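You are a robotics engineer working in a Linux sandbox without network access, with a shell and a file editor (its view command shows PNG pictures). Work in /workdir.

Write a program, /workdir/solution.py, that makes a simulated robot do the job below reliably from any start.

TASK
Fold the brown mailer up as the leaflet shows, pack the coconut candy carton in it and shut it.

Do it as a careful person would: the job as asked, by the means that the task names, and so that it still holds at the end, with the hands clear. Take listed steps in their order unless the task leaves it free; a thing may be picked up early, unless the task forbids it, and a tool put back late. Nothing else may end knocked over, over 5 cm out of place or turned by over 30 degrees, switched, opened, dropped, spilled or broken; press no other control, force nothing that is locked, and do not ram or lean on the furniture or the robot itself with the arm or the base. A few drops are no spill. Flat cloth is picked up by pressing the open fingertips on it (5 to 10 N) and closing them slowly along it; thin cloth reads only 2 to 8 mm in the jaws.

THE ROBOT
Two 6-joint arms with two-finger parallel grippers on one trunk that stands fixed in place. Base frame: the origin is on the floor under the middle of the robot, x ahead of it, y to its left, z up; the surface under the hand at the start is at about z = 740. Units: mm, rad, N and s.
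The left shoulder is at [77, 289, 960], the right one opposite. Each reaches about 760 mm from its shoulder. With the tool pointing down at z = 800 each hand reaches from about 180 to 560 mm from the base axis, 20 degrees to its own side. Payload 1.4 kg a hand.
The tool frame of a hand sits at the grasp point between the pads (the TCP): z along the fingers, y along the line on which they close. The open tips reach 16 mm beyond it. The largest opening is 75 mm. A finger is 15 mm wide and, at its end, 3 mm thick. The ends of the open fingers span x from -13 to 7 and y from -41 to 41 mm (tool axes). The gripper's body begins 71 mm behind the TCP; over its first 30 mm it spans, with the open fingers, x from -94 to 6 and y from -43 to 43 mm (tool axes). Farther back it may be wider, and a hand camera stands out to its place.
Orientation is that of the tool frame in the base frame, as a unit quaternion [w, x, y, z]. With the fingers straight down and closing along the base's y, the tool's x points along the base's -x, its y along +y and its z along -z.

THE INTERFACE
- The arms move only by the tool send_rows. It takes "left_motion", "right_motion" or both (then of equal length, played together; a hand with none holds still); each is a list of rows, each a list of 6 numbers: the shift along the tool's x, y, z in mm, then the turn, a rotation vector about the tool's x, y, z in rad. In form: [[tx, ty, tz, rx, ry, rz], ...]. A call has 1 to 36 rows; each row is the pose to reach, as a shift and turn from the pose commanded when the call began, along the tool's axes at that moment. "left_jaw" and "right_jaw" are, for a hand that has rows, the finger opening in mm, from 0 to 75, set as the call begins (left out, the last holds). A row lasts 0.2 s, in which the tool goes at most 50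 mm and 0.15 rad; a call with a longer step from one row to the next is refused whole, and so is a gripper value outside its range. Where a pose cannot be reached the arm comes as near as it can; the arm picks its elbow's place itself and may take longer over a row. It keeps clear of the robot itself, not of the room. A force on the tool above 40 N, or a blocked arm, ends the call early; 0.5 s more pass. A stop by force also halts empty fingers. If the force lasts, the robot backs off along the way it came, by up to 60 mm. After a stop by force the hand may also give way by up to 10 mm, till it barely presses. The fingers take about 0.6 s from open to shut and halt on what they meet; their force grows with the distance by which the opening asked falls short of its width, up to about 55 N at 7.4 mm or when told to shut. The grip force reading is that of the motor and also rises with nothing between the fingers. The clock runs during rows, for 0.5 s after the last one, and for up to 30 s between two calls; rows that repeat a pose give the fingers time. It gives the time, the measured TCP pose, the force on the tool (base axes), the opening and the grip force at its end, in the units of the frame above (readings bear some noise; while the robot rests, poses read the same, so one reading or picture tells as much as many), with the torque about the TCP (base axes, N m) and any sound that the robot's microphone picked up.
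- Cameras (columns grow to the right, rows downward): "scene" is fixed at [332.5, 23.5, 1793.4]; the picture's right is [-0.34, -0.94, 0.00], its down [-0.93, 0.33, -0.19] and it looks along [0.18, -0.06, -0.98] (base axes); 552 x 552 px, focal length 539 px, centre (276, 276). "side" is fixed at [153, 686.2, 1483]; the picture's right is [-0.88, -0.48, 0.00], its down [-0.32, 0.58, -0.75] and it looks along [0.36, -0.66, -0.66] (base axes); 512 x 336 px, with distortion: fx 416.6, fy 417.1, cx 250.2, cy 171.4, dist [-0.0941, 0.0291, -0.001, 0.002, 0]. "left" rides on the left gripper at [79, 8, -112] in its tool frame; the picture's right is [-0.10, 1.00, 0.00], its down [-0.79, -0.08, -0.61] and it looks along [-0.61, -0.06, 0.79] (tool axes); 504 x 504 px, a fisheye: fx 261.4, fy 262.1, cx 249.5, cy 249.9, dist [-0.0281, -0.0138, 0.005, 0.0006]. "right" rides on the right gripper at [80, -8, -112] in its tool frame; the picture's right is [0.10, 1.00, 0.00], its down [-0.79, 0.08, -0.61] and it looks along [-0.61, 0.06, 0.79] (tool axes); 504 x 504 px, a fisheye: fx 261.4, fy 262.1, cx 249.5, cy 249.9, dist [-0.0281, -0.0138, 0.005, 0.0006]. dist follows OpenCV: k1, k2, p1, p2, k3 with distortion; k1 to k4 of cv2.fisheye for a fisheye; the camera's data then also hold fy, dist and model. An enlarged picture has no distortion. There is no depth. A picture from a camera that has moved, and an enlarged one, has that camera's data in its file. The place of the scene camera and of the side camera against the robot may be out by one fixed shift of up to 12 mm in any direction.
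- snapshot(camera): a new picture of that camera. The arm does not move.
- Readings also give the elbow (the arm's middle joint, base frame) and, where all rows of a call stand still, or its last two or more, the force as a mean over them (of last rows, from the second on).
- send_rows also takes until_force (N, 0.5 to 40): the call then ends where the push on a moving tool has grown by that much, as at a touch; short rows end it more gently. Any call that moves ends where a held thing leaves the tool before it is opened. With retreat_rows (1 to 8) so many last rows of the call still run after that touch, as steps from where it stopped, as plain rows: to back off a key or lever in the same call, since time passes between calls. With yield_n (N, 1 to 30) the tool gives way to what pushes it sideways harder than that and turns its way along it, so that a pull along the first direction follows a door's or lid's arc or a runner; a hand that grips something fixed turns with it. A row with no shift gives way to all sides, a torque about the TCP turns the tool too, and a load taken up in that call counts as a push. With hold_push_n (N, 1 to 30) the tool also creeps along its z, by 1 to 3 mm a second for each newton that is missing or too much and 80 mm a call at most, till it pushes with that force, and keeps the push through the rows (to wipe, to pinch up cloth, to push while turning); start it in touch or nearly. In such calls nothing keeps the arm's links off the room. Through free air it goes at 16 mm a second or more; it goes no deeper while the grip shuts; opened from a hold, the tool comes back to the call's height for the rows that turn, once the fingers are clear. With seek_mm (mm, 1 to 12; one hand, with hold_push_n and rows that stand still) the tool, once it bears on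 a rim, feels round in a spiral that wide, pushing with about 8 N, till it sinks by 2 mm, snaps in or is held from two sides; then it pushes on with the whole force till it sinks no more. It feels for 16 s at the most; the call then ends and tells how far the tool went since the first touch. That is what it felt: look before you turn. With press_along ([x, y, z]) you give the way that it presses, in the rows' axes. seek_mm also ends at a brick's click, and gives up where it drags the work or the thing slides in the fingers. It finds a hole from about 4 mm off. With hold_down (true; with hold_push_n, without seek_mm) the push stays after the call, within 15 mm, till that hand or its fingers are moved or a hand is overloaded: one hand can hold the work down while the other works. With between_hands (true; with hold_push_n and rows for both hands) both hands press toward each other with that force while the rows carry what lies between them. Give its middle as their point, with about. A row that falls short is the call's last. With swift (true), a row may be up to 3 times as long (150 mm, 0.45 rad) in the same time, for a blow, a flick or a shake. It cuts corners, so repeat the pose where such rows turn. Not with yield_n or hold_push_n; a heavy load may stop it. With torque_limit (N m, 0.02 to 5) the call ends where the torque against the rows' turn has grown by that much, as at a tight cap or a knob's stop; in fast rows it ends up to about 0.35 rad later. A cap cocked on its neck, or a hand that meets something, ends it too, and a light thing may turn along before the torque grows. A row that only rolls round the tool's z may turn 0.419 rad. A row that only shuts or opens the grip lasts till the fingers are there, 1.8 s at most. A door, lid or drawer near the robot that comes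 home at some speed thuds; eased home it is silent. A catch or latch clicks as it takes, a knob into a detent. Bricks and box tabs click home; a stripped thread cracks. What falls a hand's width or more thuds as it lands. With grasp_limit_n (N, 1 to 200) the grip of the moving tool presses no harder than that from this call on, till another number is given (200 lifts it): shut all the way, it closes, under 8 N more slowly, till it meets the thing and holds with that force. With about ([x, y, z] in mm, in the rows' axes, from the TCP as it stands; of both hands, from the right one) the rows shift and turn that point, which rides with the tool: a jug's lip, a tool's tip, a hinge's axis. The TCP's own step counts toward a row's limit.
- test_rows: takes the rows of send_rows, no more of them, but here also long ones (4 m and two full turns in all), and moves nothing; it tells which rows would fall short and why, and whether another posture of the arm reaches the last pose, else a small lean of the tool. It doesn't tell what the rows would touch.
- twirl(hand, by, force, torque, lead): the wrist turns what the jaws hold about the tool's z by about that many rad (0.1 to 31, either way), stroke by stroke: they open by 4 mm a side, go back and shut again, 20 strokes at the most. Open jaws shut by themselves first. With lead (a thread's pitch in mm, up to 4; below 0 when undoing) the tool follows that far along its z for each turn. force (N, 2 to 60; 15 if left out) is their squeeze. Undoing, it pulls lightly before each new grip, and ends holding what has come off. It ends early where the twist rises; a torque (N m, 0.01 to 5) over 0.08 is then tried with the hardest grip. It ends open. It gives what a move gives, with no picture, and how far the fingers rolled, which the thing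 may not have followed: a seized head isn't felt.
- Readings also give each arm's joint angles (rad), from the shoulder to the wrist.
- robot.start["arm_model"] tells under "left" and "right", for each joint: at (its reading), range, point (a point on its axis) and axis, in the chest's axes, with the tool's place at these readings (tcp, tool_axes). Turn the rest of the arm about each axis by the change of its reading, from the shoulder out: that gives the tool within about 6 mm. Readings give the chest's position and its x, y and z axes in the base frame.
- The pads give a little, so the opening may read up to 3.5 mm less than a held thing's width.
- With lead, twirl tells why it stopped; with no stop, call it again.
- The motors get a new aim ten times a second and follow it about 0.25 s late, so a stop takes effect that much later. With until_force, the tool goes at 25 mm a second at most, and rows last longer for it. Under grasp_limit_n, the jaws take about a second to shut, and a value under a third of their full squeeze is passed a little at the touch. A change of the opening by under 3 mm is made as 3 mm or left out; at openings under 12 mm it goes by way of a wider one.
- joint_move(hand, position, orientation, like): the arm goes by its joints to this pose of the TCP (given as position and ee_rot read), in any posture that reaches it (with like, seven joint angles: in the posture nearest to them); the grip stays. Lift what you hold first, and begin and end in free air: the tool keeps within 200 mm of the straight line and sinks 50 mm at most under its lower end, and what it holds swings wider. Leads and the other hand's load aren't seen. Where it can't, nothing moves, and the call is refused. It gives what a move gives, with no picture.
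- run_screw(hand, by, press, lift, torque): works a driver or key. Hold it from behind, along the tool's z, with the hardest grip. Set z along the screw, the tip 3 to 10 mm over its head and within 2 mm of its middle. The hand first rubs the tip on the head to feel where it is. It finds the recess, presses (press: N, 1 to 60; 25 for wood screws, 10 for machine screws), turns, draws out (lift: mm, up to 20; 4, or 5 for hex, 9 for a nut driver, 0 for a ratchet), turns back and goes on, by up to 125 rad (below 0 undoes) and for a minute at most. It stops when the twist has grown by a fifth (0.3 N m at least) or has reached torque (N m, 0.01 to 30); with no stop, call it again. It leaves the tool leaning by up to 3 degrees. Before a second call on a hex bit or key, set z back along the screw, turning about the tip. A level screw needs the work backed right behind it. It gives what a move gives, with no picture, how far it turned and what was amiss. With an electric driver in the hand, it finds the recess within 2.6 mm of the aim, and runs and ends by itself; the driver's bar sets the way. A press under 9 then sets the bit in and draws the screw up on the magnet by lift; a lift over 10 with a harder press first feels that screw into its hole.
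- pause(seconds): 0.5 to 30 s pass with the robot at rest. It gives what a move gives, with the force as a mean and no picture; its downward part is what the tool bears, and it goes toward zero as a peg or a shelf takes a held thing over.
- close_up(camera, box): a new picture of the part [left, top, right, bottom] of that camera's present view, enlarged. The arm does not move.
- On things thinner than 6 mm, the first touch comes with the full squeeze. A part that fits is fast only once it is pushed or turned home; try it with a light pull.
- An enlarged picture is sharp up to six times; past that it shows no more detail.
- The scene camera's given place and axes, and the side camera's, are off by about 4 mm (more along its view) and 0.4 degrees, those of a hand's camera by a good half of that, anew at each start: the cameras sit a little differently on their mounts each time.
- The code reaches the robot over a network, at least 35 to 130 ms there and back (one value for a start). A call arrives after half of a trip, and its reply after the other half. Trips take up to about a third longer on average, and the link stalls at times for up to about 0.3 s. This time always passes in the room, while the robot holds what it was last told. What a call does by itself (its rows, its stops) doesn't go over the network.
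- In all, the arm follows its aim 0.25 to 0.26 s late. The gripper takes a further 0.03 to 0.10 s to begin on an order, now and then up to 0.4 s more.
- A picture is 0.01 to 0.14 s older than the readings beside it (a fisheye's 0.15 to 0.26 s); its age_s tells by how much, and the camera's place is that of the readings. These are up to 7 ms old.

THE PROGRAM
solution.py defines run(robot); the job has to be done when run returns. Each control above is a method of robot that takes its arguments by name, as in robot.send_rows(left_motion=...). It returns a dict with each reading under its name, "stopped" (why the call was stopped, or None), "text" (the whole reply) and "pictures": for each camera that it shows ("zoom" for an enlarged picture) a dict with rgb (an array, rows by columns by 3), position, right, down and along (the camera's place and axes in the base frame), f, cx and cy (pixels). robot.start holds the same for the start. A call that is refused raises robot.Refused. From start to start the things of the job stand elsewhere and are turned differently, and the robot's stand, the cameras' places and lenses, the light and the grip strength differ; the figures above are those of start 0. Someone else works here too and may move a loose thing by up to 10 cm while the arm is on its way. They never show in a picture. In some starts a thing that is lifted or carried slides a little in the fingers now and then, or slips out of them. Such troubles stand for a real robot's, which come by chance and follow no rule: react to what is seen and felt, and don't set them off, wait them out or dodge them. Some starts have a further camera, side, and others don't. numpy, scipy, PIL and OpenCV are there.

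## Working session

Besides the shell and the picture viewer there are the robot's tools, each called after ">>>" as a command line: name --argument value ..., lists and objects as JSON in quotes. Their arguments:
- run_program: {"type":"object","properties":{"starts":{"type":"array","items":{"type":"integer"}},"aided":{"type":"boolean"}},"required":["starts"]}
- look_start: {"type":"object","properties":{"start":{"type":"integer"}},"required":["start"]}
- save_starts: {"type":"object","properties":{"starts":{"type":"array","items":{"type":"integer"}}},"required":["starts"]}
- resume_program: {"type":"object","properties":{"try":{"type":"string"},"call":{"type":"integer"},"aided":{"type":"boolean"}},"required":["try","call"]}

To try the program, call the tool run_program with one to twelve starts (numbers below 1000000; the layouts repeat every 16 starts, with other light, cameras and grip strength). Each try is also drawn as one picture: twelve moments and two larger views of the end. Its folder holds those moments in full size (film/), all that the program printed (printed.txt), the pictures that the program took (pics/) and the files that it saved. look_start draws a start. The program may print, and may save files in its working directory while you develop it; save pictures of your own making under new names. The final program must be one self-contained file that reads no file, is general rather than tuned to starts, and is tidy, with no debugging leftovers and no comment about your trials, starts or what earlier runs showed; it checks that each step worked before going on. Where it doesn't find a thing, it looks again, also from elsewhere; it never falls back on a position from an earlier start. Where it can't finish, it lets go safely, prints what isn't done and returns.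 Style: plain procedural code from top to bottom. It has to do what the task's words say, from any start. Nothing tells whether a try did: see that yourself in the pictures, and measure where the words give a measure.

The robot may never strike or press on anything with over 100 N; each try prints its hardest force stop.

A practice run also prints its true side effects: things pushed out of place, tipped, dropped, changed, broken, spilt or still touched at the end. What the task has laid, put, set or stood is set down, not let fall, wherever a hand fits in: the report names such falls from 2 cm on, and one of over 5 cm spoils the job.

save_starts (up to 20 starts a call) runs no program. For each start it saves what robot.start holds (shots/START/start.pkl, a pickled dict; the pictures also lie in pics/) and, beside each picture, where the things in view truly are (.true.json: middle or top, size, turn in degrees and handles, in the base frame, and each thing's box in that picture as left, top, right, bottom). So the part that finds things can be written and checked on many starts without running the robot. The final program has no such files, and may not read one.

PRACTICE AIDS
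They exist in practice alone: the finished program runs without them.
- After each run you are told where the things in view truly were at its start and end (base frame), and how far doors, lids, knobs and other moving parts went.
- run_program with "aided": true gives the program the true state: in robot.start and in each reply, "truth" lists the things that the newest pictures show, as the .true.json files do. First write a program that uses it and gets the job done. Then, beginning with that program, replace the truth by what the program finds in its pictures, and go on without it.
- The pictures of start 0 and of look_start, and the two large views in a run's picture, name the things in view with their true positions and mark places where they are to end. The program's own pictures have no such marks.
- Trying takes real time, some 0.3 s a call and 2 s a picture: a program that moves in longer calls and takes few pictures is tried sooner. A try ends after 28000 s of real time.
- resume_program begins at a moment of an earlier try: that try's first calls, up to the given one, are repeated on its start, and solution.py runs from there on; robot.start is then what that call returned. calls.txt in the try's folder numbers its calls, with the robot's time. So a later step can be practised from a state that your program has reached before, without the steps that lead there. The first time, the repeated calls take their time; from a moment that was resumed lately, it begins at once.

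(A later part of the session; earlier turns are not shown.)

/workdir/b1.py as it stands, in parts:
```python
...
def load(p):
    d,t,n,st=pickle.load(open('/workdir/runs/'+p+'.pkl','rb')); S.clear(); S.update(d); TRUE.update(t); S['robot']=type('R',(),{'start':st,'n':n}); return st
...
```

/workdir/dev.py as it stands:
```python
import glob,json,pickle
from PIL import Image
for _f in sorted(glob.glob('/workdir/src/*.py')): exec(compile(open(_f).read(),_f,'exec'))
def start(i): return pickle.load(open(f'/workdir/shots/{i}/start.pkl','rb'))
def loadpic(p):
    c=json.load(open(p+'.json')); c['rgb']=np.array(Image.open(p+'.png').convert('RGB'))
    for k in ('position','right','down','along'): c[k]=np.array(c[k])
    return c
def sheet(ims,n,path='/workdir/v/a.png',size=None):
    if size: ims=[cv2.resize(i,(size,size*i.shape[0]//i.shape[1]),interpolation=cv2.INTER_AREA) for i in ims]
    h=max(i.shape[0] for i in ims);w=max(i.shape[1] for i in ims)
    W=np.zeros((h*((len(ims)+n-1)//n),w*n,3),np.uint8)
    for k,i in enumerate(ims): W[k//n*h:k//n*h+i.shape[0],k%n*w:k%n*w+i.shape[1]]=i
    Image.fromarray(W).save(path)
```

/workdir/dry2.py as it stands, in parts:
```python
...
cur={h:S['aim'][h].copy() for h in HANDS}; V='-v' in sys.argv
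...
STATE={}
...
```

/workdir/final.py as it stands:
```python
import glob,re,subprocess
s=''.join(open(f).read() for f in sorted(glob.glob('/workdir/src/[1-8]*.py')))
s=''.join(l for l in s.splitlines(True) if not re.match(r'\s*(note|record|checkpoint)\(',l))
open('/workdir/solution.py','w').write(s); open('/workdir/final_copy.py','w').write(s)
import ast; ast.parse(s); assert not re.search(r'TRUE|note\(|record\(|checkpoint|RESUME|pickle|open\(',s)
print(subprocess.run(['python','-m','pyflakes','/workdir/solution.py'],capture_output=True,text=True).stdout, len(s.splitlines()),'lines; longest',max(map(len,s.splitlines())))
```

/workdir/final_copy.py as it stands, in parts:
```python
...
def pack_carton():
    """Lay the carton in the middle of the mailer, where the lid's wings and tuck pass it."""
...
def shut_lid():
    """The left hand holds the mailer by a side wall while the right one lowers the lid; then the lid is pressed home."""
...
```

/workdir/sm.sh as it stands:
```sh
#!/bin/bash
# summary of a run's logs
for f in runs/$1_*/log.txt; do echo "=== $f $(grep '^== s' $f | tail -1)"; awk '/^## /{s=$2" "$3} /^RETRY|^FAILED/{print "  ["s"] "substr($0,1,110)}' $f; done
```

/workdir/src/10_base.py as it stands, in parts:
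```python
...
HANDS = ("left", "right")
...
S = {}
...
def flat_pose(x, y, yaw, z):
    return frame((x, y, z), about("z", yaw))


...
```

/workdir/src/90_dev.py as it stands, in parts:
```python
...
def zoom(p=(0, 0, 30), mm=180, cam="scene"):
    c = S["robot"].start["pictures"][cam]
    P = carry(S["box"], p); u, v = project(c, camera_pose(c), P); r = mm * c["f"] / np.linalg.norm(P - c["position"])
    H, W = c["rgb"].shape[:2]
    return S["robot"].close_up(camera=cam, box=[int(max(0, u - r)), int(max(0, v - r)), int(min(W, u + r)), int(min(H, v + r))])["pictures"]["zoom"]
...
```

```bash
cd /workdir
for s in 112 120; do sed -n '/## 18/,$p' runs/061_start$s/log.txt | grep -B4 -A1 "RETRY" | cut -c1-220; echo; done; sed -n '/## 3/,/== s3/p' runs/061_start120/log.txt | cut -c1-220; sed -n '/## 14/,$p' runs/061_start127/log.txt | head -24 | cut -c1-200
```

```text
rolled r 12,-45,73.0 F2,-3,1 lid=79 tuck=99 447,-39,741 -91
holds l -95,-7,50.2 F-0,-2,3  
, approached as far as the arm can: row 8 (row 8: joint 4 at its end (1 is at the shoulder); short by 27.0 mm and 0.035 rad)
right_position: [377.7, -
RETRY Stopped a move ended early: out of reach
  short left 0.2 8.2 [-12.  52.  71.  85.  11. -38.]

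rolled r 12,-44,72.2 F2,-3,1 lid=80 tuck=98 451,-36,741 -87
holds l -95,-5,50.8 F-0,-2,3  
, approached as far as the arm can: row 8 (row 8: joint 4 at its end (1 is at the shoulder); short by 20.0 mm and 0.0 rad)
right_position: [382.9, -58
RETRY Stopped a move ended early: out of reach
  short left 0.2 8.4 [-13.  50.  75.  85.  11. -40.]

## 3 place_blank ()
look70 0.38 [err -0.0 -0.3 0.1 ] l -133,-162,211.8 F2,-1,-1  
look79 0.34 [err -0.5 1.6 0.3 ] l -316,-153,210.8 F1,0,-3  342,53,741 -103
, approached as far as the arm can: row 24 (row 24: the arm would meet the robot's body; short by 3.0 mm and 0.017 rad)
left joints allow a turn about
RETRY Stopped a move ended early: out of reach
look96 0.34 [err -0.5 1.6 0.3 ] l -316,-154,208.2 F2,-3,-3  
look105 0.35 [err 0.3 2.0 0.1 ] l -359,-4,210.4 F1,-0,-3  335,45,742 -80
look114 0.34 [err -0.2 1.8 0.8 ] l -342,118,211.0 F-0,-1,-2  336,44,742 -62
look123 0.32 [err 1.5 2.1 0.0 ] l -237,288,209.9 F1,-1,-3  313,30,742 -33

RETRY Stopped a move ended early: stopped in row 19 (right hand): the force on the tool passed its limit at 40 N (the readings are from after the stop); the commanded pose is now the measured one
look142 0.31 [err 1.7 1.8 0.9 ] l -160,367,209.1 F1,-0,0  325,-5,742 -16
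look151 0.35 [err 1.8 2.1 0.4 ] l -124,410,210.2 F0,-1,-3  395,-16,742 -1
look160 0.35 [err 1.4 1.7 0.9 ] l -121,404,210.8 F-1,-1,-2  419,-2,742 1
== s3 call 160 t 298
## 14 pack_carton ()
look518 0.33 [err -0.9 1.1 0.5 lid -1/-0] r 218,-68,159.8 F0,5,1  
carton score 1.28 0.42
carton [ 347.  -429.   743.6] [ 345.8 -430.3  759.6]
gripped 51.3 r 424,-88,15.0 F0,3,-1  
look536 0.34 [err -1.2 0.7 0.4 lid -1/-0] l -214,-77,158.2 F-2,-2,-0  
, approached as far as the arm can: row 1 (row 1: the arm can't take that pose from this posture; short by 0.0 mm and 0.07 rad)
right joints allow a t
RETRY Stopped a move ended early: out of reach
look557 0.31 [err -0.6 1.5 -0.0 lid -1/-1] l -300,-75,190.2 F2,-5,-1 front=89 lid=-1 433,-8,741 -90
look561 0.31 [err -0.3 1.4 -0.1 lid -1/-1] r 302,-63,189.9 F-3,-3,-1  
grip 2.4 r 44,-58,31.3 F-1,4,1  436,-9,741 -90
look573 0.35 [err -0.0 1.6 -0.2 lid -1/-1] l -214,-70,159.5 F-2,4,0 front=90 451,4,741 -89
look578 0.33 [err 0.0 2.1 -0.1 lid -1/-1] r 217,-70,160.5 F1,3,0 Rtop=85 Rinner=94 
carton score 1.52 0.22
carton score 2.03 0.35
look588 0.33 [err -0.3 1.4 -0.2 lid -1/-1] r 218,-68,157.6 F0,0,3  
carton score 1.23 0.21
RETRY Stopped the carton is not in the mailer
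look603 0.32 [err -0.4 1.7 -0.2 lid -1/-1] l -300,-72,189.3 F1,-3,-1  
look607 0.30 [err -0.3 1.5 -0.3 lid -1/-1] r 301,-68,189.7 F-2,-4,-2  
carton score 1.52 0.21
carton score 2.09 0.36
look617 0.33 [err -0.2 1.8 -0.2 lid -1/-1] r 216,-68,159.3 F1,0,2  
```

```bash
cd /workdir && ls runs/061_start124/pics | head; ls runs/061_start127/pics/*zoom.png | tail -3; python - <<'E'
from PIL import Image
import glob
a=sorted(glob.glob('runs/061_start124/pics/*scene.png'))[1]; b=sorted(glob.glob('runs/061_start127/pics/*zoom.png'))[-1]
W=Image.new('RGB',(1104,552))
for k,f in enumerate((a,b)): W.paste(Image.open(f).convert('RGB').resize((552,552)),(k*552,0))
W.save('v/a.png')
E
```

```text
000_left.json
000_left.png
000_right.json
000_right.png
000_scene.json
000_scene.png
000_side.json
000_side.png
004_scene.json
004_scene.png
runs/061_start127/pics/685_zoom.png
runs/061_start127/pics/695_zoom.png
runs/061_start127/pics/696_zoom.png
```

View /workdir/v/a.png

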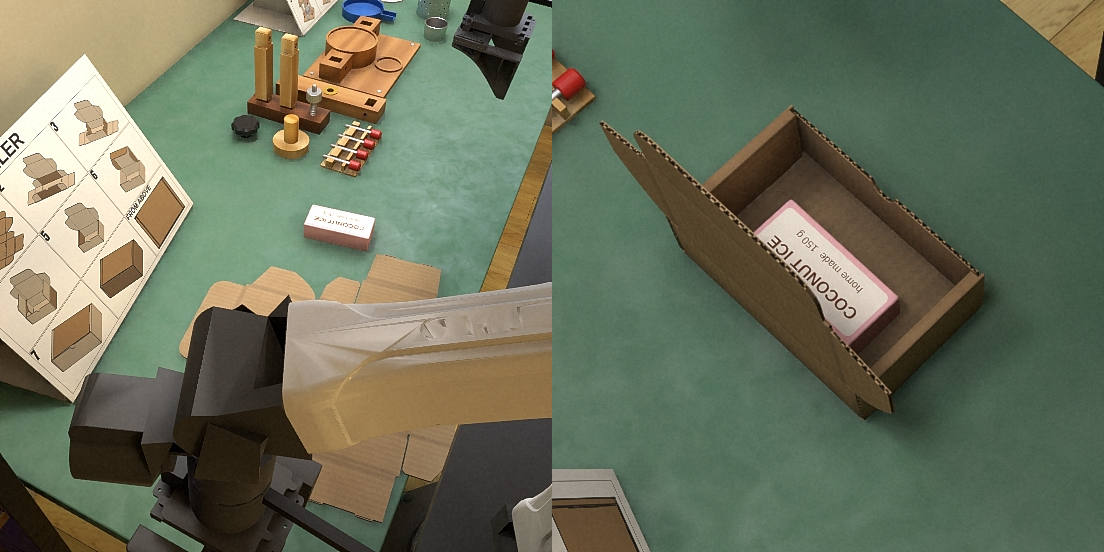

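```bash
cd /workdir && for s in 112 120 113; do sed -n '/== held/,/^pressed\|RETRY/p' runs/061_start$s/log.txt | cut -c1-150; echo; done; grep -h "restart" runs/061*/log.txt | cut -c1-60 | sort | uniq -c | sort -rn | head; python - <<'E'
import json,glob,numpy as np
P=[]
for f in sorted(glob.glob('shots/*/pics/000_scene.json')+glob.glob('runs/05[17]*/pics/000_scene.json')+glob.glob('runs/061*/pics/000_scene.json')):
    d=json.load(open(f)); P.append((f.split('/')[1].split('start')[-1],np.round(d['position']).astype(int).tolist()))
print(' '.join('%s:%d,%d,%d'%(a,*b) for a,b in P))
E
```

```text
== held call 612 t 872
sprung r 9,-21,154.5 F-2,9,-0 back=91 lid=25 
touch r 7,-18,157.1 F1,-7,0 lid=28 437,-38,741 -92
half r 9,-12,137.7 F-0,5,2 tuck=95 
engaged r 10,-15,121.0 F-2,3,2 lid=38 tuck=116 
holds l -95,-13,43.5 F-0,2,18  
  restart stopped in row 2 (right hand): the held thing left the tool; the commanded pose is now the measured one
lid 50 r 10,-30,99.5 F1,0,4 lid=55 438,-38,741 -92
lid 71 r 12,-32,70.6 F1,-1,3 lid=73 tuck=112 448,-39,741 -90
rolled r 12,-45,73.0 F2,-3,1 lid=79 tuck=99 447,-39,741 -91
holds l -95,-7,50.2 F-0,-2,3  
, approached as far as the arm can: row 8 (row 8: joint 4 at its end (1 is at the shoulder); short by 27.0 mm and 0.035 rad)
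right_position: [377.7, -
RETRY Stopped a move ended early: out of reach

== held call 698 t 1087
sprung r 7,-21,161.5 F-0,8,2 back=91 lid=23 
touch r 7,-17,158.8 F1,-6,-0 lid=27 
half r 10,-11,138.5 F-1,6,3 tuck=94 
engaged r 11,-14,120.4 F0,3,2 lid=36 tuck=115 
holds l -94,-8,43.7 F-2,2,18  
  restart stopped in row 2 (right hand): the held thing left the tool; the commanded pose is now the measured one
lid 50 r 10,-31,98.8 F0,-2,4 lid=56 tuck=109 441,-37,741 -88
lid 71 r 10,-31,74.4 F0,0,4 front=90 lid=72 tuck=106 450,-36,741 -87
rolled r 12,-44,72.2 F2,-3,1 lid=80 tuck=98 451,-36,741 -87
holds l -95,-5,50.8 F-0,-2,3  
, approached as far as the arm can: row 8 (row 8: joint 4 at its end (1 is at the shoulder); short by 20.0 mm and 0.0 rad)
right_position: [382.9, -58
RETRY Stopped a move ended early: out of reach

== held call 645 t 963
sprung r 9,-21,152.6 F-0,9,1 back=91 lid=26 
touch r 8,-17,155.9 F3,-6,0 lid=28 
half r 12,-16,135.5 F-2,4,3 lid=32 tuck=90 
engaged r 13,-22,114.6 F-2,2,2 lid=45 tuck=108 
holds l -94,-8,44.5 F-1,2,19  
lid 50 r 11,-32,96.9 F0,-0,4 lid=57 tuck=116 
lid 71 r 13,-38,70.8 F1,-5,8 lid=74 
rolled r 12,-49,70.8 F2,-2,1 front=89 lid=81 tuck=96 
holds l -94,-8,44.6 F-2,-0,20  
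pressed r 15,-63,54.1 F2,-2,16 lid=92 tuck=88 

      2   restart stopped in row 4 (right hand): the held thing left
      2   restart stopped in row 2 (right hand): the held thing left
      1   restart stopped in row 5 (right hand): the held thing left
1:187,-185,1768 10:174,-148,1789 12:235,-130,1696 13:330,150,1811 14:220,-64,1782 15:216,798,1366 4:314,173,1863 6:90,-68,1707 102:215,-67,1742 107:445,-445,1754 109:579,69,2196 110:326,-72,1807 112:286,-5,1783 113:214,-211,1794 114:269,12,1874 117:514,-60,1914 120:253,-156,1764 122:292,-343,2118 124:193,552,1499 127:668,352,1706 0:332,24,1793 1:187,-185,1768 10:174,-148,1789 11:368,-199,1738 12:235,-130,1696 13:330,150,1811 14:220,-64,1782 15:216,798,1366 16:307,70,1791 17:720,-193,1790 18:268,-210,1790 19:296,367,1742 2:515,-383,1768 20:159,-162,2123 21:320,253,2040 22:260,-35,1753 23:397,-49,1824 24:159,-110,1764 25:313,-145,1840 26:399,-245,1794 27:449,-294,1723 28:233,-132,1792 29:219,112,1812 3:593,-24,1875 30:217,223,2150 31:719,-78,1706 4:314,173,1863 47:570,-83,1742 5:332,-167,1789 6:90,-68,1707 63:160,22,1719 7:398,-309,1750 79:638,231,1741 8:259,-106,1774 9:252,-232,1809 95:647,152,1747
```

```bash
cd /workdir && python - <<'E'
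import json,glob,numpy as np
D={}
for f in glob.glob('shots/*/pics/000_*.true.json'):
    k=int(f.split('/')[1]); d=json.load(open(f)); d=d if isinstance(d,list) else d.get('things',d)
    for t in d:
        if not t['name'].startswith(('brown','coconut candy')) and 'centre' in t: D.setdefault(k%16,{})[(t['name'],tuple(t['centre']))]=t
for k in sorted(D):
    L=sorted(D[k].values(),key=lambda t:np.hypot(t['centre'][0]-430,t['centre'][1])); L=[t for t in L if t['name']!='cross pin'][:3]
    print(k,[(t['name'],[int(v) for v in t['centre'][:2]])+(([int(v) for v in t.get('size',[])],) if k==8 else ()) for t in L])
print([t for t in D[8].values() if t['name']=='cross pin'][:1])
E
cat > /tmp/t.py <<'E'
import sys; sys.path.insert(0,'/workdir'); sys.argv=['x']
from dry2 import *
import dry2
d,t,n,st=pickle.load(open('/workdir/runs/061_start127/s13.pkl','rb')); S.update(d); S['reply']=dict(S['reply'])
dry2.cur.update({h:S['aim'][h].copy() for h in HANDS})
_s=dev.send
def snd(c,j=None,**o):
    _s(c,j,**o)
    if 'right' in c: print(S['robot'].n,sys._getframe(2).f_code.co_name,len(c['right']),np.degrees(c['right'][0]).round(),np.degrees(c['right'][-1]).round(), np.degrees(np.array(c['right'])[:,4].min()).round())
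dev.send=snd; STATE['c']=1
dev.find_carton=lambda p,m,h: S['box']@flat_pose(0,0,0,0) if h==120 else flat_pose(347,-429,0,S['table'])
pack_carton()
E
python /tmp/t.py | cut -c1-150; sed -n '533,556p' runs/061_start127/calls.txt | tr '\n' ';'
```

```text
3 [('pin rest', [610, -400])]
4 [('pin rest', [560, -350]), ('press spindle', [665, -395]), ('pine upright', [720, -395])]
5 []
7 [('pin rest', [610, -300])]
8 [('pin rest', [560, -250], [140, 72, 19])]
9 [('pin rest', [560, -300])]
10 []
12 []
13 [('pin rest', [560, -450])]
15 []
[{'name': 'cross pin', 'centre': [561.0, -304.0, 754.0], 'size': [18.0, 18.0, 76.0], 'yaw': -90.0, 'tilt': 90, 'foot_top_z': [745.0, 763.0], 'box': [10, 277, 27, 302]}]
1 let_go 6 [ 33.  32. 110.  17.  66. -55.] [ 33.  23. 103.  31.  65. -55.] 65.0
2 inspect 6 [ 28.  17. 112.  26.  62. -51.] [ -2.  -5. 131.  26.  49. -43.] 49.0
3 pick_carton 5 [ -7.  -3. 132.  22.  56. -39.] [-29.  -0. 138.   9.  75. -25.] 56.0
4 grip_carton 2 [-29.   3. 142.   2.  75. -26.] [-29.   8. 145.  -6.  74. -26.] 74.0
5 grip_carton 3 [-29.  11. 145.  -9.  74. -26.] [-29.  16. 147. -16.  74. -26.] 74.0
6 grip_carton 6 [-29.  16. 147. -16.  74. -26.] [-29.  16. 147. -16.  74. -26.] 74.0
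7 carry_carton 20 [-29.  10. 144. -10.  74. -26.] [ -2.  26. 120.  24.  55. -94.] 55.0
9 carry_carton 15 [  0.  21. 119.  26.  57. -90.] [ 34.  34.  93.  23.  67. -52.] 57.0
10 snd:8<carry_carton:106 3 {'right panel': (5, 'wrist', 'tuck')}
10 carry_carton 3 [ 34.  36.  97.  17.  67. -52.] [ 34.  40. 100.  10.  67. -52.] 67.0
11 snd:8<lay_in:137 3 {'right panel': (2, 'wrist', 'tuck')}
11 lay_in 3 [ 34.  41. 100.   9.  67. -52.] [ 34.  42. 101.   8.  67. -52.] 67.0
12 snd:8<release_carton:71 3 {'right panel': (2, 'wrist', 'tuck')}
12 release_carton 3 [ 34.  42. 101.   8.  67. -52.] [ 34.  42. 101.   8.  67. -52.] 67.0
13 snd:8<release_carton:72 5 {'right panel': (7, 'wrist', 'tuck')}
13 release_carton 5 [ 34.  37.  98.  14.  67. -52.] [ 34.  30.  92.  27.  67. -53.] 67.0
14 lay_in 3 [ 31.  24. 100.  27.  64. -57.] [ 23.  15. 110.  31.  61. -65.] 61.0
15 inspect 6 [ 19.  11. 115.  27.  59. -60.] [ -2.  -5. 131.  26.  49. -43.] 49.0
533 802.4 s send_rows;534 803.5 s pause;535 803.5 s snapshot;536 803.6 s close_up;537 807.8 s send_rows;538 809.0 s send_rows;539 809.7 s send_rows;540 810.5 s send_rows;541 811.3 s send_rows;542 812.5 s send_rows;543 814.3 s send_rows;544 815.5 s send_rows;545 816.9 s send_rows;546 817.6 s send_rows;547 818.8 s send_rows;548 820.2 s send_rows;549 822.0 s send_rows;550 825.4 s send_rows;551 829.6 s send_rows;552 830.4 s joint_move;553 831.2 s joint_move;554 833.8 s send_rows;555 835.0 s pause;556 835.0 s snapshot;
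```

```bash
cd /workdir && wc -l src/*.py && cat src/10_base.py src/20_move.py
```

```text
  179 src/10_base.py
  206 src/20_move.py
   63 src/25_blank.py
  152 src/30_see.py
  133 src/35_find.py
  154 src/37_mailer.py
  117 src/40_calib.py
  171 src/50_carton.py
   86 src/55_place.py
  260 src/60_fold.py
  165 src/65_walls.py
  151 src/70_shut.py
   94 src/80_run.py
   81 src/90_dev.py
 2012 total
"""Fold the mailer from its flat blank, pack the carton in it and shut it.

The flat blank first serves as a target to calibrate both arms and the cameras. From then on a model of the mailer,
with one angle for each crease, is fitted to the pictures before and after every fold. One hand holds the mailer
while the other folds; each crease is bent well past its angle, because the board springs back.
Units are mm, degrees (rad for the joints), N and s.
"""

import re

import cv2
import numpy as np
from scipy import ndimage
from scipy.optimize import least_squares
from scipy.spatial.transform import Rotation

HANDS = ("left", "right")
SIDE = {"left": 1, "right": -1}
OTHER = {"left": "right", "right": "left"}
JOINTS = [0, 1, 3, 4, 5, 6]
TIP = 16.0
UP = np.array([0, 0, 1.0])
S = {}


class Failed(Exception):
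    """A step that did not work."""


class Stopped(Failed):
    """A step that was cut short, with the hands still at the work."""


# ---------------------------------------------------------------- geometry

def frame(p=(0, 0, 0), R=None):
    T = np.eye(4)
    T[:3, 3] = p
    if R is not None:
        T[:3, :3] = R
    return T


def turn(v):
    v = np.asarray(v, float)
    a = np.sqrt(v @ v)
    if a < 1e-12:
        return np.eye(3)
    x, y, z = v / a
    K = np.array([[0, -z, y], [z, 0, -x], [-y, x, 0]])
    return np.eye(3) + np.sin(a) * K + (1 - np.cos(a)) * K @ K


def unturn(R):
    v = 0.5 * np.array([R[2, 1] - R[1, 2], R[0, 2] - R[2, 0], R[1, 0] - R[0, 1]])
    s, c = np.sqrt(v @ v), 0.5 * (R[0, 0] + R[1, 1] + R[2, 2] - 1)
    if c < -0.9:
        return Rotation.from_matrix(R).as_rotvec()
    return v if s < 1e-9 else v * np.arctan2(s, c) / s


def about(axis, degrees):
    return turn(np.radians(degrees) * np.eye(3)["xyz".index(axis)])


def carry(T, points):
    return np.asarray(points, float) @ T[:3, :3].T + T[:3, 3]


def inverse(T):
    return frame(-T[:3, :3].T @ T[:3, 3], T[:3, :3].T)


def raised(T, mm):
    return frame(T[:3, 3] + mm * UP, T[:3, :3])


def blend(A, B, s):
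    return frame(A[:3, 3] + (B[:3, 3] - A[:3, 3]) * s, A[:3, :3] @ turn(unturn(A[:3, :3].T @ B[:3, :3]) * s))


def apart(A, B):
    return np.linalg.norm(B[:3, 3] - A[:3, 3]), np.linalg.norm(unturn(A[:3, :3].T @ B[:3, :3]))


def flat_pose(x, y, yaw, z):
    return frame((x, y, z), about("z", yaw))


def yaw_of(T):
    return np.degrees(np.arctan2(T[1, 0], T[0, 0]))


def wrap(degrees):
    return (degrees + 180) % 360 - 180


def heading(degrees):
    return np.array([np.cos(np.radians(degrees)), np.sin(np.radians(degrees)), 0])


def attitude(toward, lean, camera):
    """The tool's axes when its wrist leans that many degrees toward one heading, with its camera toward another."""
    z = -np.sin(np.radians(lean)) * heading(toward) - np.cos(np.radians(lean)) * UP
    x = turn(np.radians(lean) * heading(toward + 90)) @ heading(camera)
    return np.array([x, np.cross(z, x), z]).T


# ---------------------------------------------------------------- arm model

def make_arm(start, hand):
    m = start["arm_model"][hand]
    chest = np.array(start["chest position"])
    axes = np.array(m["axis"])[JOINTS]
    return {"at": np.array(m["at"])[JOINTS], "range": np.array(m["range"])[JOINTS],
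            "point": np.array(m["point"])[JOINTS] + chest, "axis": axes / np.linalg.norm(axes, axis=1)[:, None],
            "tool": frame(np.array(m["tcp"]) + chest, Rotation.from_matrix(np.array(m["tool_axes"]).T).as_matrix()),
            "offset": np.zeros(6), "sag": np.zeros(3), "foot": np.eye(4), "tip": frame((0, 0, TIP)),
            "camera": inverse(read_pose(start, hand) @ frame((0, 0, TIP))) @ camera_pose(start["pictures"][hand])}


def chain(arm, q):
    """The tool's pose, and the joints' points and axes, at these joint angles."""
    R, p, points, axes = np.eye(3), np.zeros(3), [], []
    for point, axis, angle in zip(arm["point"], arm["axis"], q - arm["at"]):
        points.append(R @ point + p)
        axes.append(R @ axis)
        R = R @ turn(axis * angle)
        p = points[-1] - R @ point
    return frame(p, R) @ arm["tool"], np.array(points), np.array(axes)


def jacobian(point, points, axes):
    return np.vstack([np.cross(axes, point - points).T, axes.T])


def weight_torques(arm, q):
    """What the arm's own weight asks of each joint, in N m."""
    T, points, axes = chain(arm, q)
    masses = [(1, 1.4, (points[1] + points[2]) / 2), (2, 1.0, (points[2] + points[3]) / 2),
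              (3, 0.45, (points[3] + points[4]) / 2), (4, 1.0, carry(T, (-44, 0, -120)))]
    out = np.zeros(6)
    for last, kg, at in masses:
        d = (at - points[1:last + 1]) * kg * 0.00981
        out[1:last + 1] += d[:, 0] * axes[1:last + 1, 1] - d[:, 1] * axes[1:last + 1, 0]
    return out


def bend(arm, q):
    """How far the links stand from what the motors read."""
    return arm["offset"] + weight_torques(arm, q) * arm["sag"][[0, 0, 1, 2, 2, 2]]


def tip_pose(arm, q):
    """Where the fingertips truly are at these motor readings."""
    return arm["foot"] @ chain(arm, q + bend(arm, q))[0] @ arm["tip"]


def solve_arm(arm, T, q):
    """Motor angles that bring the fingertips to T; the place counts for more than the attitude."""
    q = np.array(q, float)
    low, high = arm["range"][:, 0] + 0.06, arm["range"][:, 1] - 0.06
    low[2] = 0.3
    T = inverse(arm["foot"]) @ T
    for _ in range(40):
        F, points, axes = chain(arm, q + bend(arm, q))
        F = F @ arm["tip"]
        at = F[:3, 3]
        miss = np.r_[T[:3, 3] - at, 25 * unturn(T[:3, :3] @ F[:3, :3].T)]
        J = jacobian(at, points, axes) * np.array([1, 1, 1, 25, 25, 25])[:, None]
        pull = J.T @ miss
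        J[:, ((q <= low) & (pull < 0)) | ((q >= high) & (pull > 0))] = 0
        step = np.linalg.solve(J.T @ J + np.eye(6), J.T @ miss)
        new = np.clip(q + step * min(1, 0.3 / (np.abs(step).max() + 1e-9)), low, high)
        done = np.abs(new - q).max() < 2e-4
        q = new
        if done:
            break
    return q, np.linalg.norm(miss[:3]), np.degrees(np.linalg.norm(miss[3:]) / 25)


# ---------------------------------------------------------------- moving
# The joints are springs with friction, so each command runs ahead of its aim by what friction and load will take.

STIFFNESS = np.array([80, 80, 80, 10, 10, 10.0])
STICK = np.radians([0.33, 0.28, 0.33, 0.66, 0.7, 0.72])
STICK_UNDER_LOAD = np.radians([0.12, 0.122, 0.125, 0.5, 0.9, 0.7])
DROOP = np.radians([0, 0.15, 0.1, 0, 0, 0])
LONGEST_LEAD = 108
NO_PUSH = np.zeros(3)


def angles(hand):
    return np.array(S["reply"][hand + "_joint angles"])[JOINTS]


def tip(hand):
    return tip_pose(S["arm"][hand], angles(hand))


def aim(hand):
    return tip_pose(S["arm"][hand], S["aim"][hand])


def read_pose(reply, hand):
    w, x, y, z = reply[hand + "_ee_rot"]
    return frame(reply[hand + "_position"], Rotation.from_quat([x, y, z, w]).as_matrix())


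def rest(seconds=0.5):
    S["reply"] = S["robot"].pause(seconds=seconds)


def take_stock(hand, q):
    """Start anew from a command of these motor angles."""
    S["sent"][hand], S["aim"][hand] = chain(S["arm"][hand], q)[0], np.array(q)
    S["lead"][hand], S["trim"][hand], S["push"][hand] = np.zeros(6), np.zeros(6), NO_PUSH


def jump(hand, q):
    """Go by the joints to these angles, in free air; afterwards the commanded pose is known exactly."""
    T = chain(S["arm"][hand], q)[0]
    x, y, z, w = Rotation.from_matrix(T[:3, :3]).as_quat()
    S["reply"] = S["robot"].joint_move(hand=hand, position=[float(v) for v in T[:3, 3]],
                                       orientation=[float(v) for v in (w, x, y, z)],
                                       like=[float(v) for v in np.insert(q, 2, 0)])
    take_stock(hand, q)
    S["adrift"].discard(hand)


def send(commands, jaws=None, **options):
    """Play lists of commanded motor angles, one list for each hand that moves."""
    count = max(len(c) for c in commands.values())
    poses = {h: [chain(S["arm"][h], c[min(i, len(c) - 1)])[0] for i in range(count)] for h, c in commands.items()}
    rows = {h: [] for h in poses}
    for i in range(count):
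        before = {h: poses[h][i - 1] if i else S["sent"][h] for h in poses}
        parts = max(int(max(d / 48, a / 0.145)) + 1 for d, a in (apart(before[h], poses[h][i]) for h in poses))
        for h in poses:
            rows[h] += [blend(before[h], poses[h][i], (k + 1) / parts) for k in range(parts)]
    first, total, restarts = 0, len(next(iter(rows.values()))), 0
    while first < total:
        call = dict(options)
        for h in rows:
            steps = [inverse(S["sent"][h]) @ T for T in rows[h][first:first + 36]]
            call[h + "_motion"] = [[float(v) for v in np.r_[T[:3, 3], unturn(T[:3, :3])]] for T in steps]
            S["sent"][h] = rows[h][first:first + 36][-1]
            if jaws and h in jaws:
                call[h + "_jaw"] = float(jaws[h])
        S["reply"] = S["robot"].send_rows(**call)
        stopped = S["reply"]["stopped"] or ""
        S["clicks"] += len(re.findall("click", S["reply"]["text"].partition("heard:")[2].split("\n")[0]))
        if "left the tool" in stopped and restarts < 4:
            # Springy board that brushes both fingers counts as held: go on from the row that was cut short.
            first, restarts = first + int(re.search(r"row (\d+)", stopped).group(1)) - 1, restarts + 1
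            note("  restart", stopped)
            for h in rows:
                S["sent"][h] = read_pose(S["reply"], h)
            for h in rows:
                rows[h][first:first] = [blend(S["sent"][h], rows[h][first], s) for s in (0.34, 0.67)]
            total += 2
            S["adrift"] |= set(rows)
        elif stopped or "out of reach" in S["reply"]["text"]:
            for h in rows:
                take_stock(h, angles(h))
            note(S["reply"]["text"].split("out of reach")[-1][:150] if not stopped else "")
            raise Stopped("a move ended early: " + (stopped or "out of reach"))
        else:
            first += 36


def with_lead(hand, path, pushes):
    """Commands that run ahead of a path of motor angles by the joints' friction and by the wanted pushes (N)."""
    arm, before, out = S["arm"][hand], S["aim"][hand], []
    lead, trim = S["lead"][hand], S["trim"][hand]
    for q, push in zip(path, pushes):
        lead = np.clip(lead + (q - before) / np.radians(0.1), -1, 1)
        trim = trim * np.exp(-np.abs(q - before) / np.radians(8))
        T, points, axes = chain(arm, q)
        J = jacobian(carry(T, (0, 0, TIP)), points, axes)[:3]
        load = J.T @ push / 1000
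        load /= max(1, np.linalg.norm(J @ (load / STIFFNESS)) / LONGEST_LEAD)
        friction = STICK + STICK_UNDER_LOAD * np.abs(load - weight_torques(arm, q))
        command = q - DROOP + trim + lead * friction + load / STIFFNESS
        out.append(np.clip(command, arm["range"][:, 0] + 0.01, arm["range"][:, 1] - 0.01))
        before = q
    S["aim"][hand], S["lead"][hand], S["trim"][hand], S["push"][hand] = before, lead, trim, pushes[-1]
    return out


def course(hand, stations, mm=40, degrees=8):
    """Motor angles and pushes along straight lines through fingertip poses; a station is a pose, or a pose and a push."""
    arm, q, path, pushes = S["arm"][hand], S["aim"][hand], [], []
    A, before = aim(hand), S["push"][hand]
    for station in stations:
        B, push = station if isinstance(station, tuple) else (station, NO_PUSH)
        d, a = apart(A, B)
        n = max(1, int(np.ceil(max(d / mm, np.degrees(a) / degrees, np.linalg.norm(push - before) / 6) - 0.01)))
        for k in range(1, n + 1):
            q, miss, twist = solve_arm(arm, blend(A, B, k / n), q)
            if miss > 4 or twist > 12:
                raise Stopped(f"the {hand} hand cannot reach {blend(A, B, k / n)[:3, 3].round()}")
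            path.append(q)
            pushes.append(before + (push - before) * k / n)
        note("  short", hand, round(miss, 1), round(twist, 1), np.degrees(q).round()) if miss > 1 or twist > 3 else 0
        A, before = B, push
    return path, pushes


def glide(hand, *stations, mm=40, degrees=8, jaw=None, **options):
    send({hand: with_lead(hand, *course(hand, stations, mm, degrees))}, None if jaw is None else {hand: jaw}, **options)


def clearance(T):
    """How high the lowest part of an open hand is above the table."""
    fingers = FINGER_BALLS + (0, 37, 0, 0)
    balls = np.vstack([HAND_BALLS, CAMERA_BALLS, fingers, fingers * (1, -1, 1, 1)])
    return (carry(T, balls[:, :3])[:, 2] - balls[:, 3]).min() - S["table"]


def arch(hand, goal, count):
    """Even steps of the joints toward a goal, lifted where the hand would dip on the way."""
    path = np.linspace(S["aim"][hand], goal, count + 1)
    poses = [tip_pose(S["arm"][hand], q) for q in path]
    heights = np.array([clearance(T) for T in poses])
    lifts = np.linspace(heights[0], heights[-1], count + 1) - heights
    return [solve_arm(S["arm"][hand], raised(T, lift), q)[0] if lift > 1 else q for q, T, lift in zip(path, poses, lifts)][1:]


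def swing(jaw=None, **goals):
    """Go by the joints to these angles, given for one hand or both, in free air."""
    if any(q is None for q in goals.values()):
        raise Stopped("a hand cannot reach its place")
    count = int(max(np.abs(q - S["aim"][h]).max() for h, q in goals.items()) / 0.11) + 1
    send({h: with_lead(h, arch(h, q, count), [NO_PUSH] * count) for h, q in goals.items()},
         None if jaw is None else dict.fromkeys(goals, jaw))


def toward_shoulder(hand, p):
    d = S["arm"][hand]["point"][0] - p
    return np.degrees(np.arctan2(d[1], d[0]))


def posture(hand, T, elbow=35):
    """Motor angles that reach T with the elbow bent, and with the wrist and the camera clear of the trunk, or None."""
    arm = S["arm"][hand]
    q, miss, twist = solve_arm(arm, T, np.radians([-SIDE[hand] * wrap(toward_shoulder(hand, T[:3, 3]) + 180), 40, 95, 35, 90, 0]))
    parts = np.vstack([chain(arm, q)[1][3:5], (T @ arm["camera"])[:3, 3]])
    clear = np.all((parts[:, 0] > 200) | (np.abs(parts[:, 1]) > 250))
    return q if miss < 1 and twist < 2 and q[2] > np.radians(elbow) and clear else None


def aside(hand):
    return posture(hand, frame((270, SIDE[hand] * 400, S["table"] + 210), attitude(180, 5, 180)))


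def step_aside(*hands):
    swing(75, **{h: aside(h) for h in hands})


def glide_both(stations, jaws=None):
    courses = {h: course(h, s) for h, s in stations.items()}
    send({h: with_lead(h, *c) for h, c in courses.items()}, jaws)


def work(hand, *stations, mm=40):
    """Move one hand while the other, which holds the work down, answers its level pushes."""
    path, pushes = course(hand, stations, mm)
    holder = OTHER[hand]
    answers = [S["push"][holder] * UP - 0.6 * push * (1, 1, 0) for push in pushes]
    send({hand: with_lead(hand, path, pushes), holder: with_lead(holder, [S["aim"][holder]] * len(path), answers)})


def settle(hand, mm=1.2):
    """In free air, bring the fingertips onto their aim with the three big joints."""
    arm, goal = S["arm"][hand], aim(hand)[:3, 3]
    for _ in range(3):
        miss = goal - tip(hand)[:3, 3]
        if np.linalg.norm(miss) < mm:
            return
        T, points, axes = chain(arm, angles(hand))
        step = np.linalg.solve(jacobian(carry(T, (0, 0, TIP)), points, axes)[:3, :3], miss)
        S["trim"][hand][:3] += 0.85 * step
        S["lead"][hand][:3] = np.where(np.abs(step) > np.radians(0.1), 0.85 * np.sign(step), S["lead"][hand][:3])
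        send({hand: with_lead(hand, [S["aim"][hand]], [S["push"][hand]])})
```

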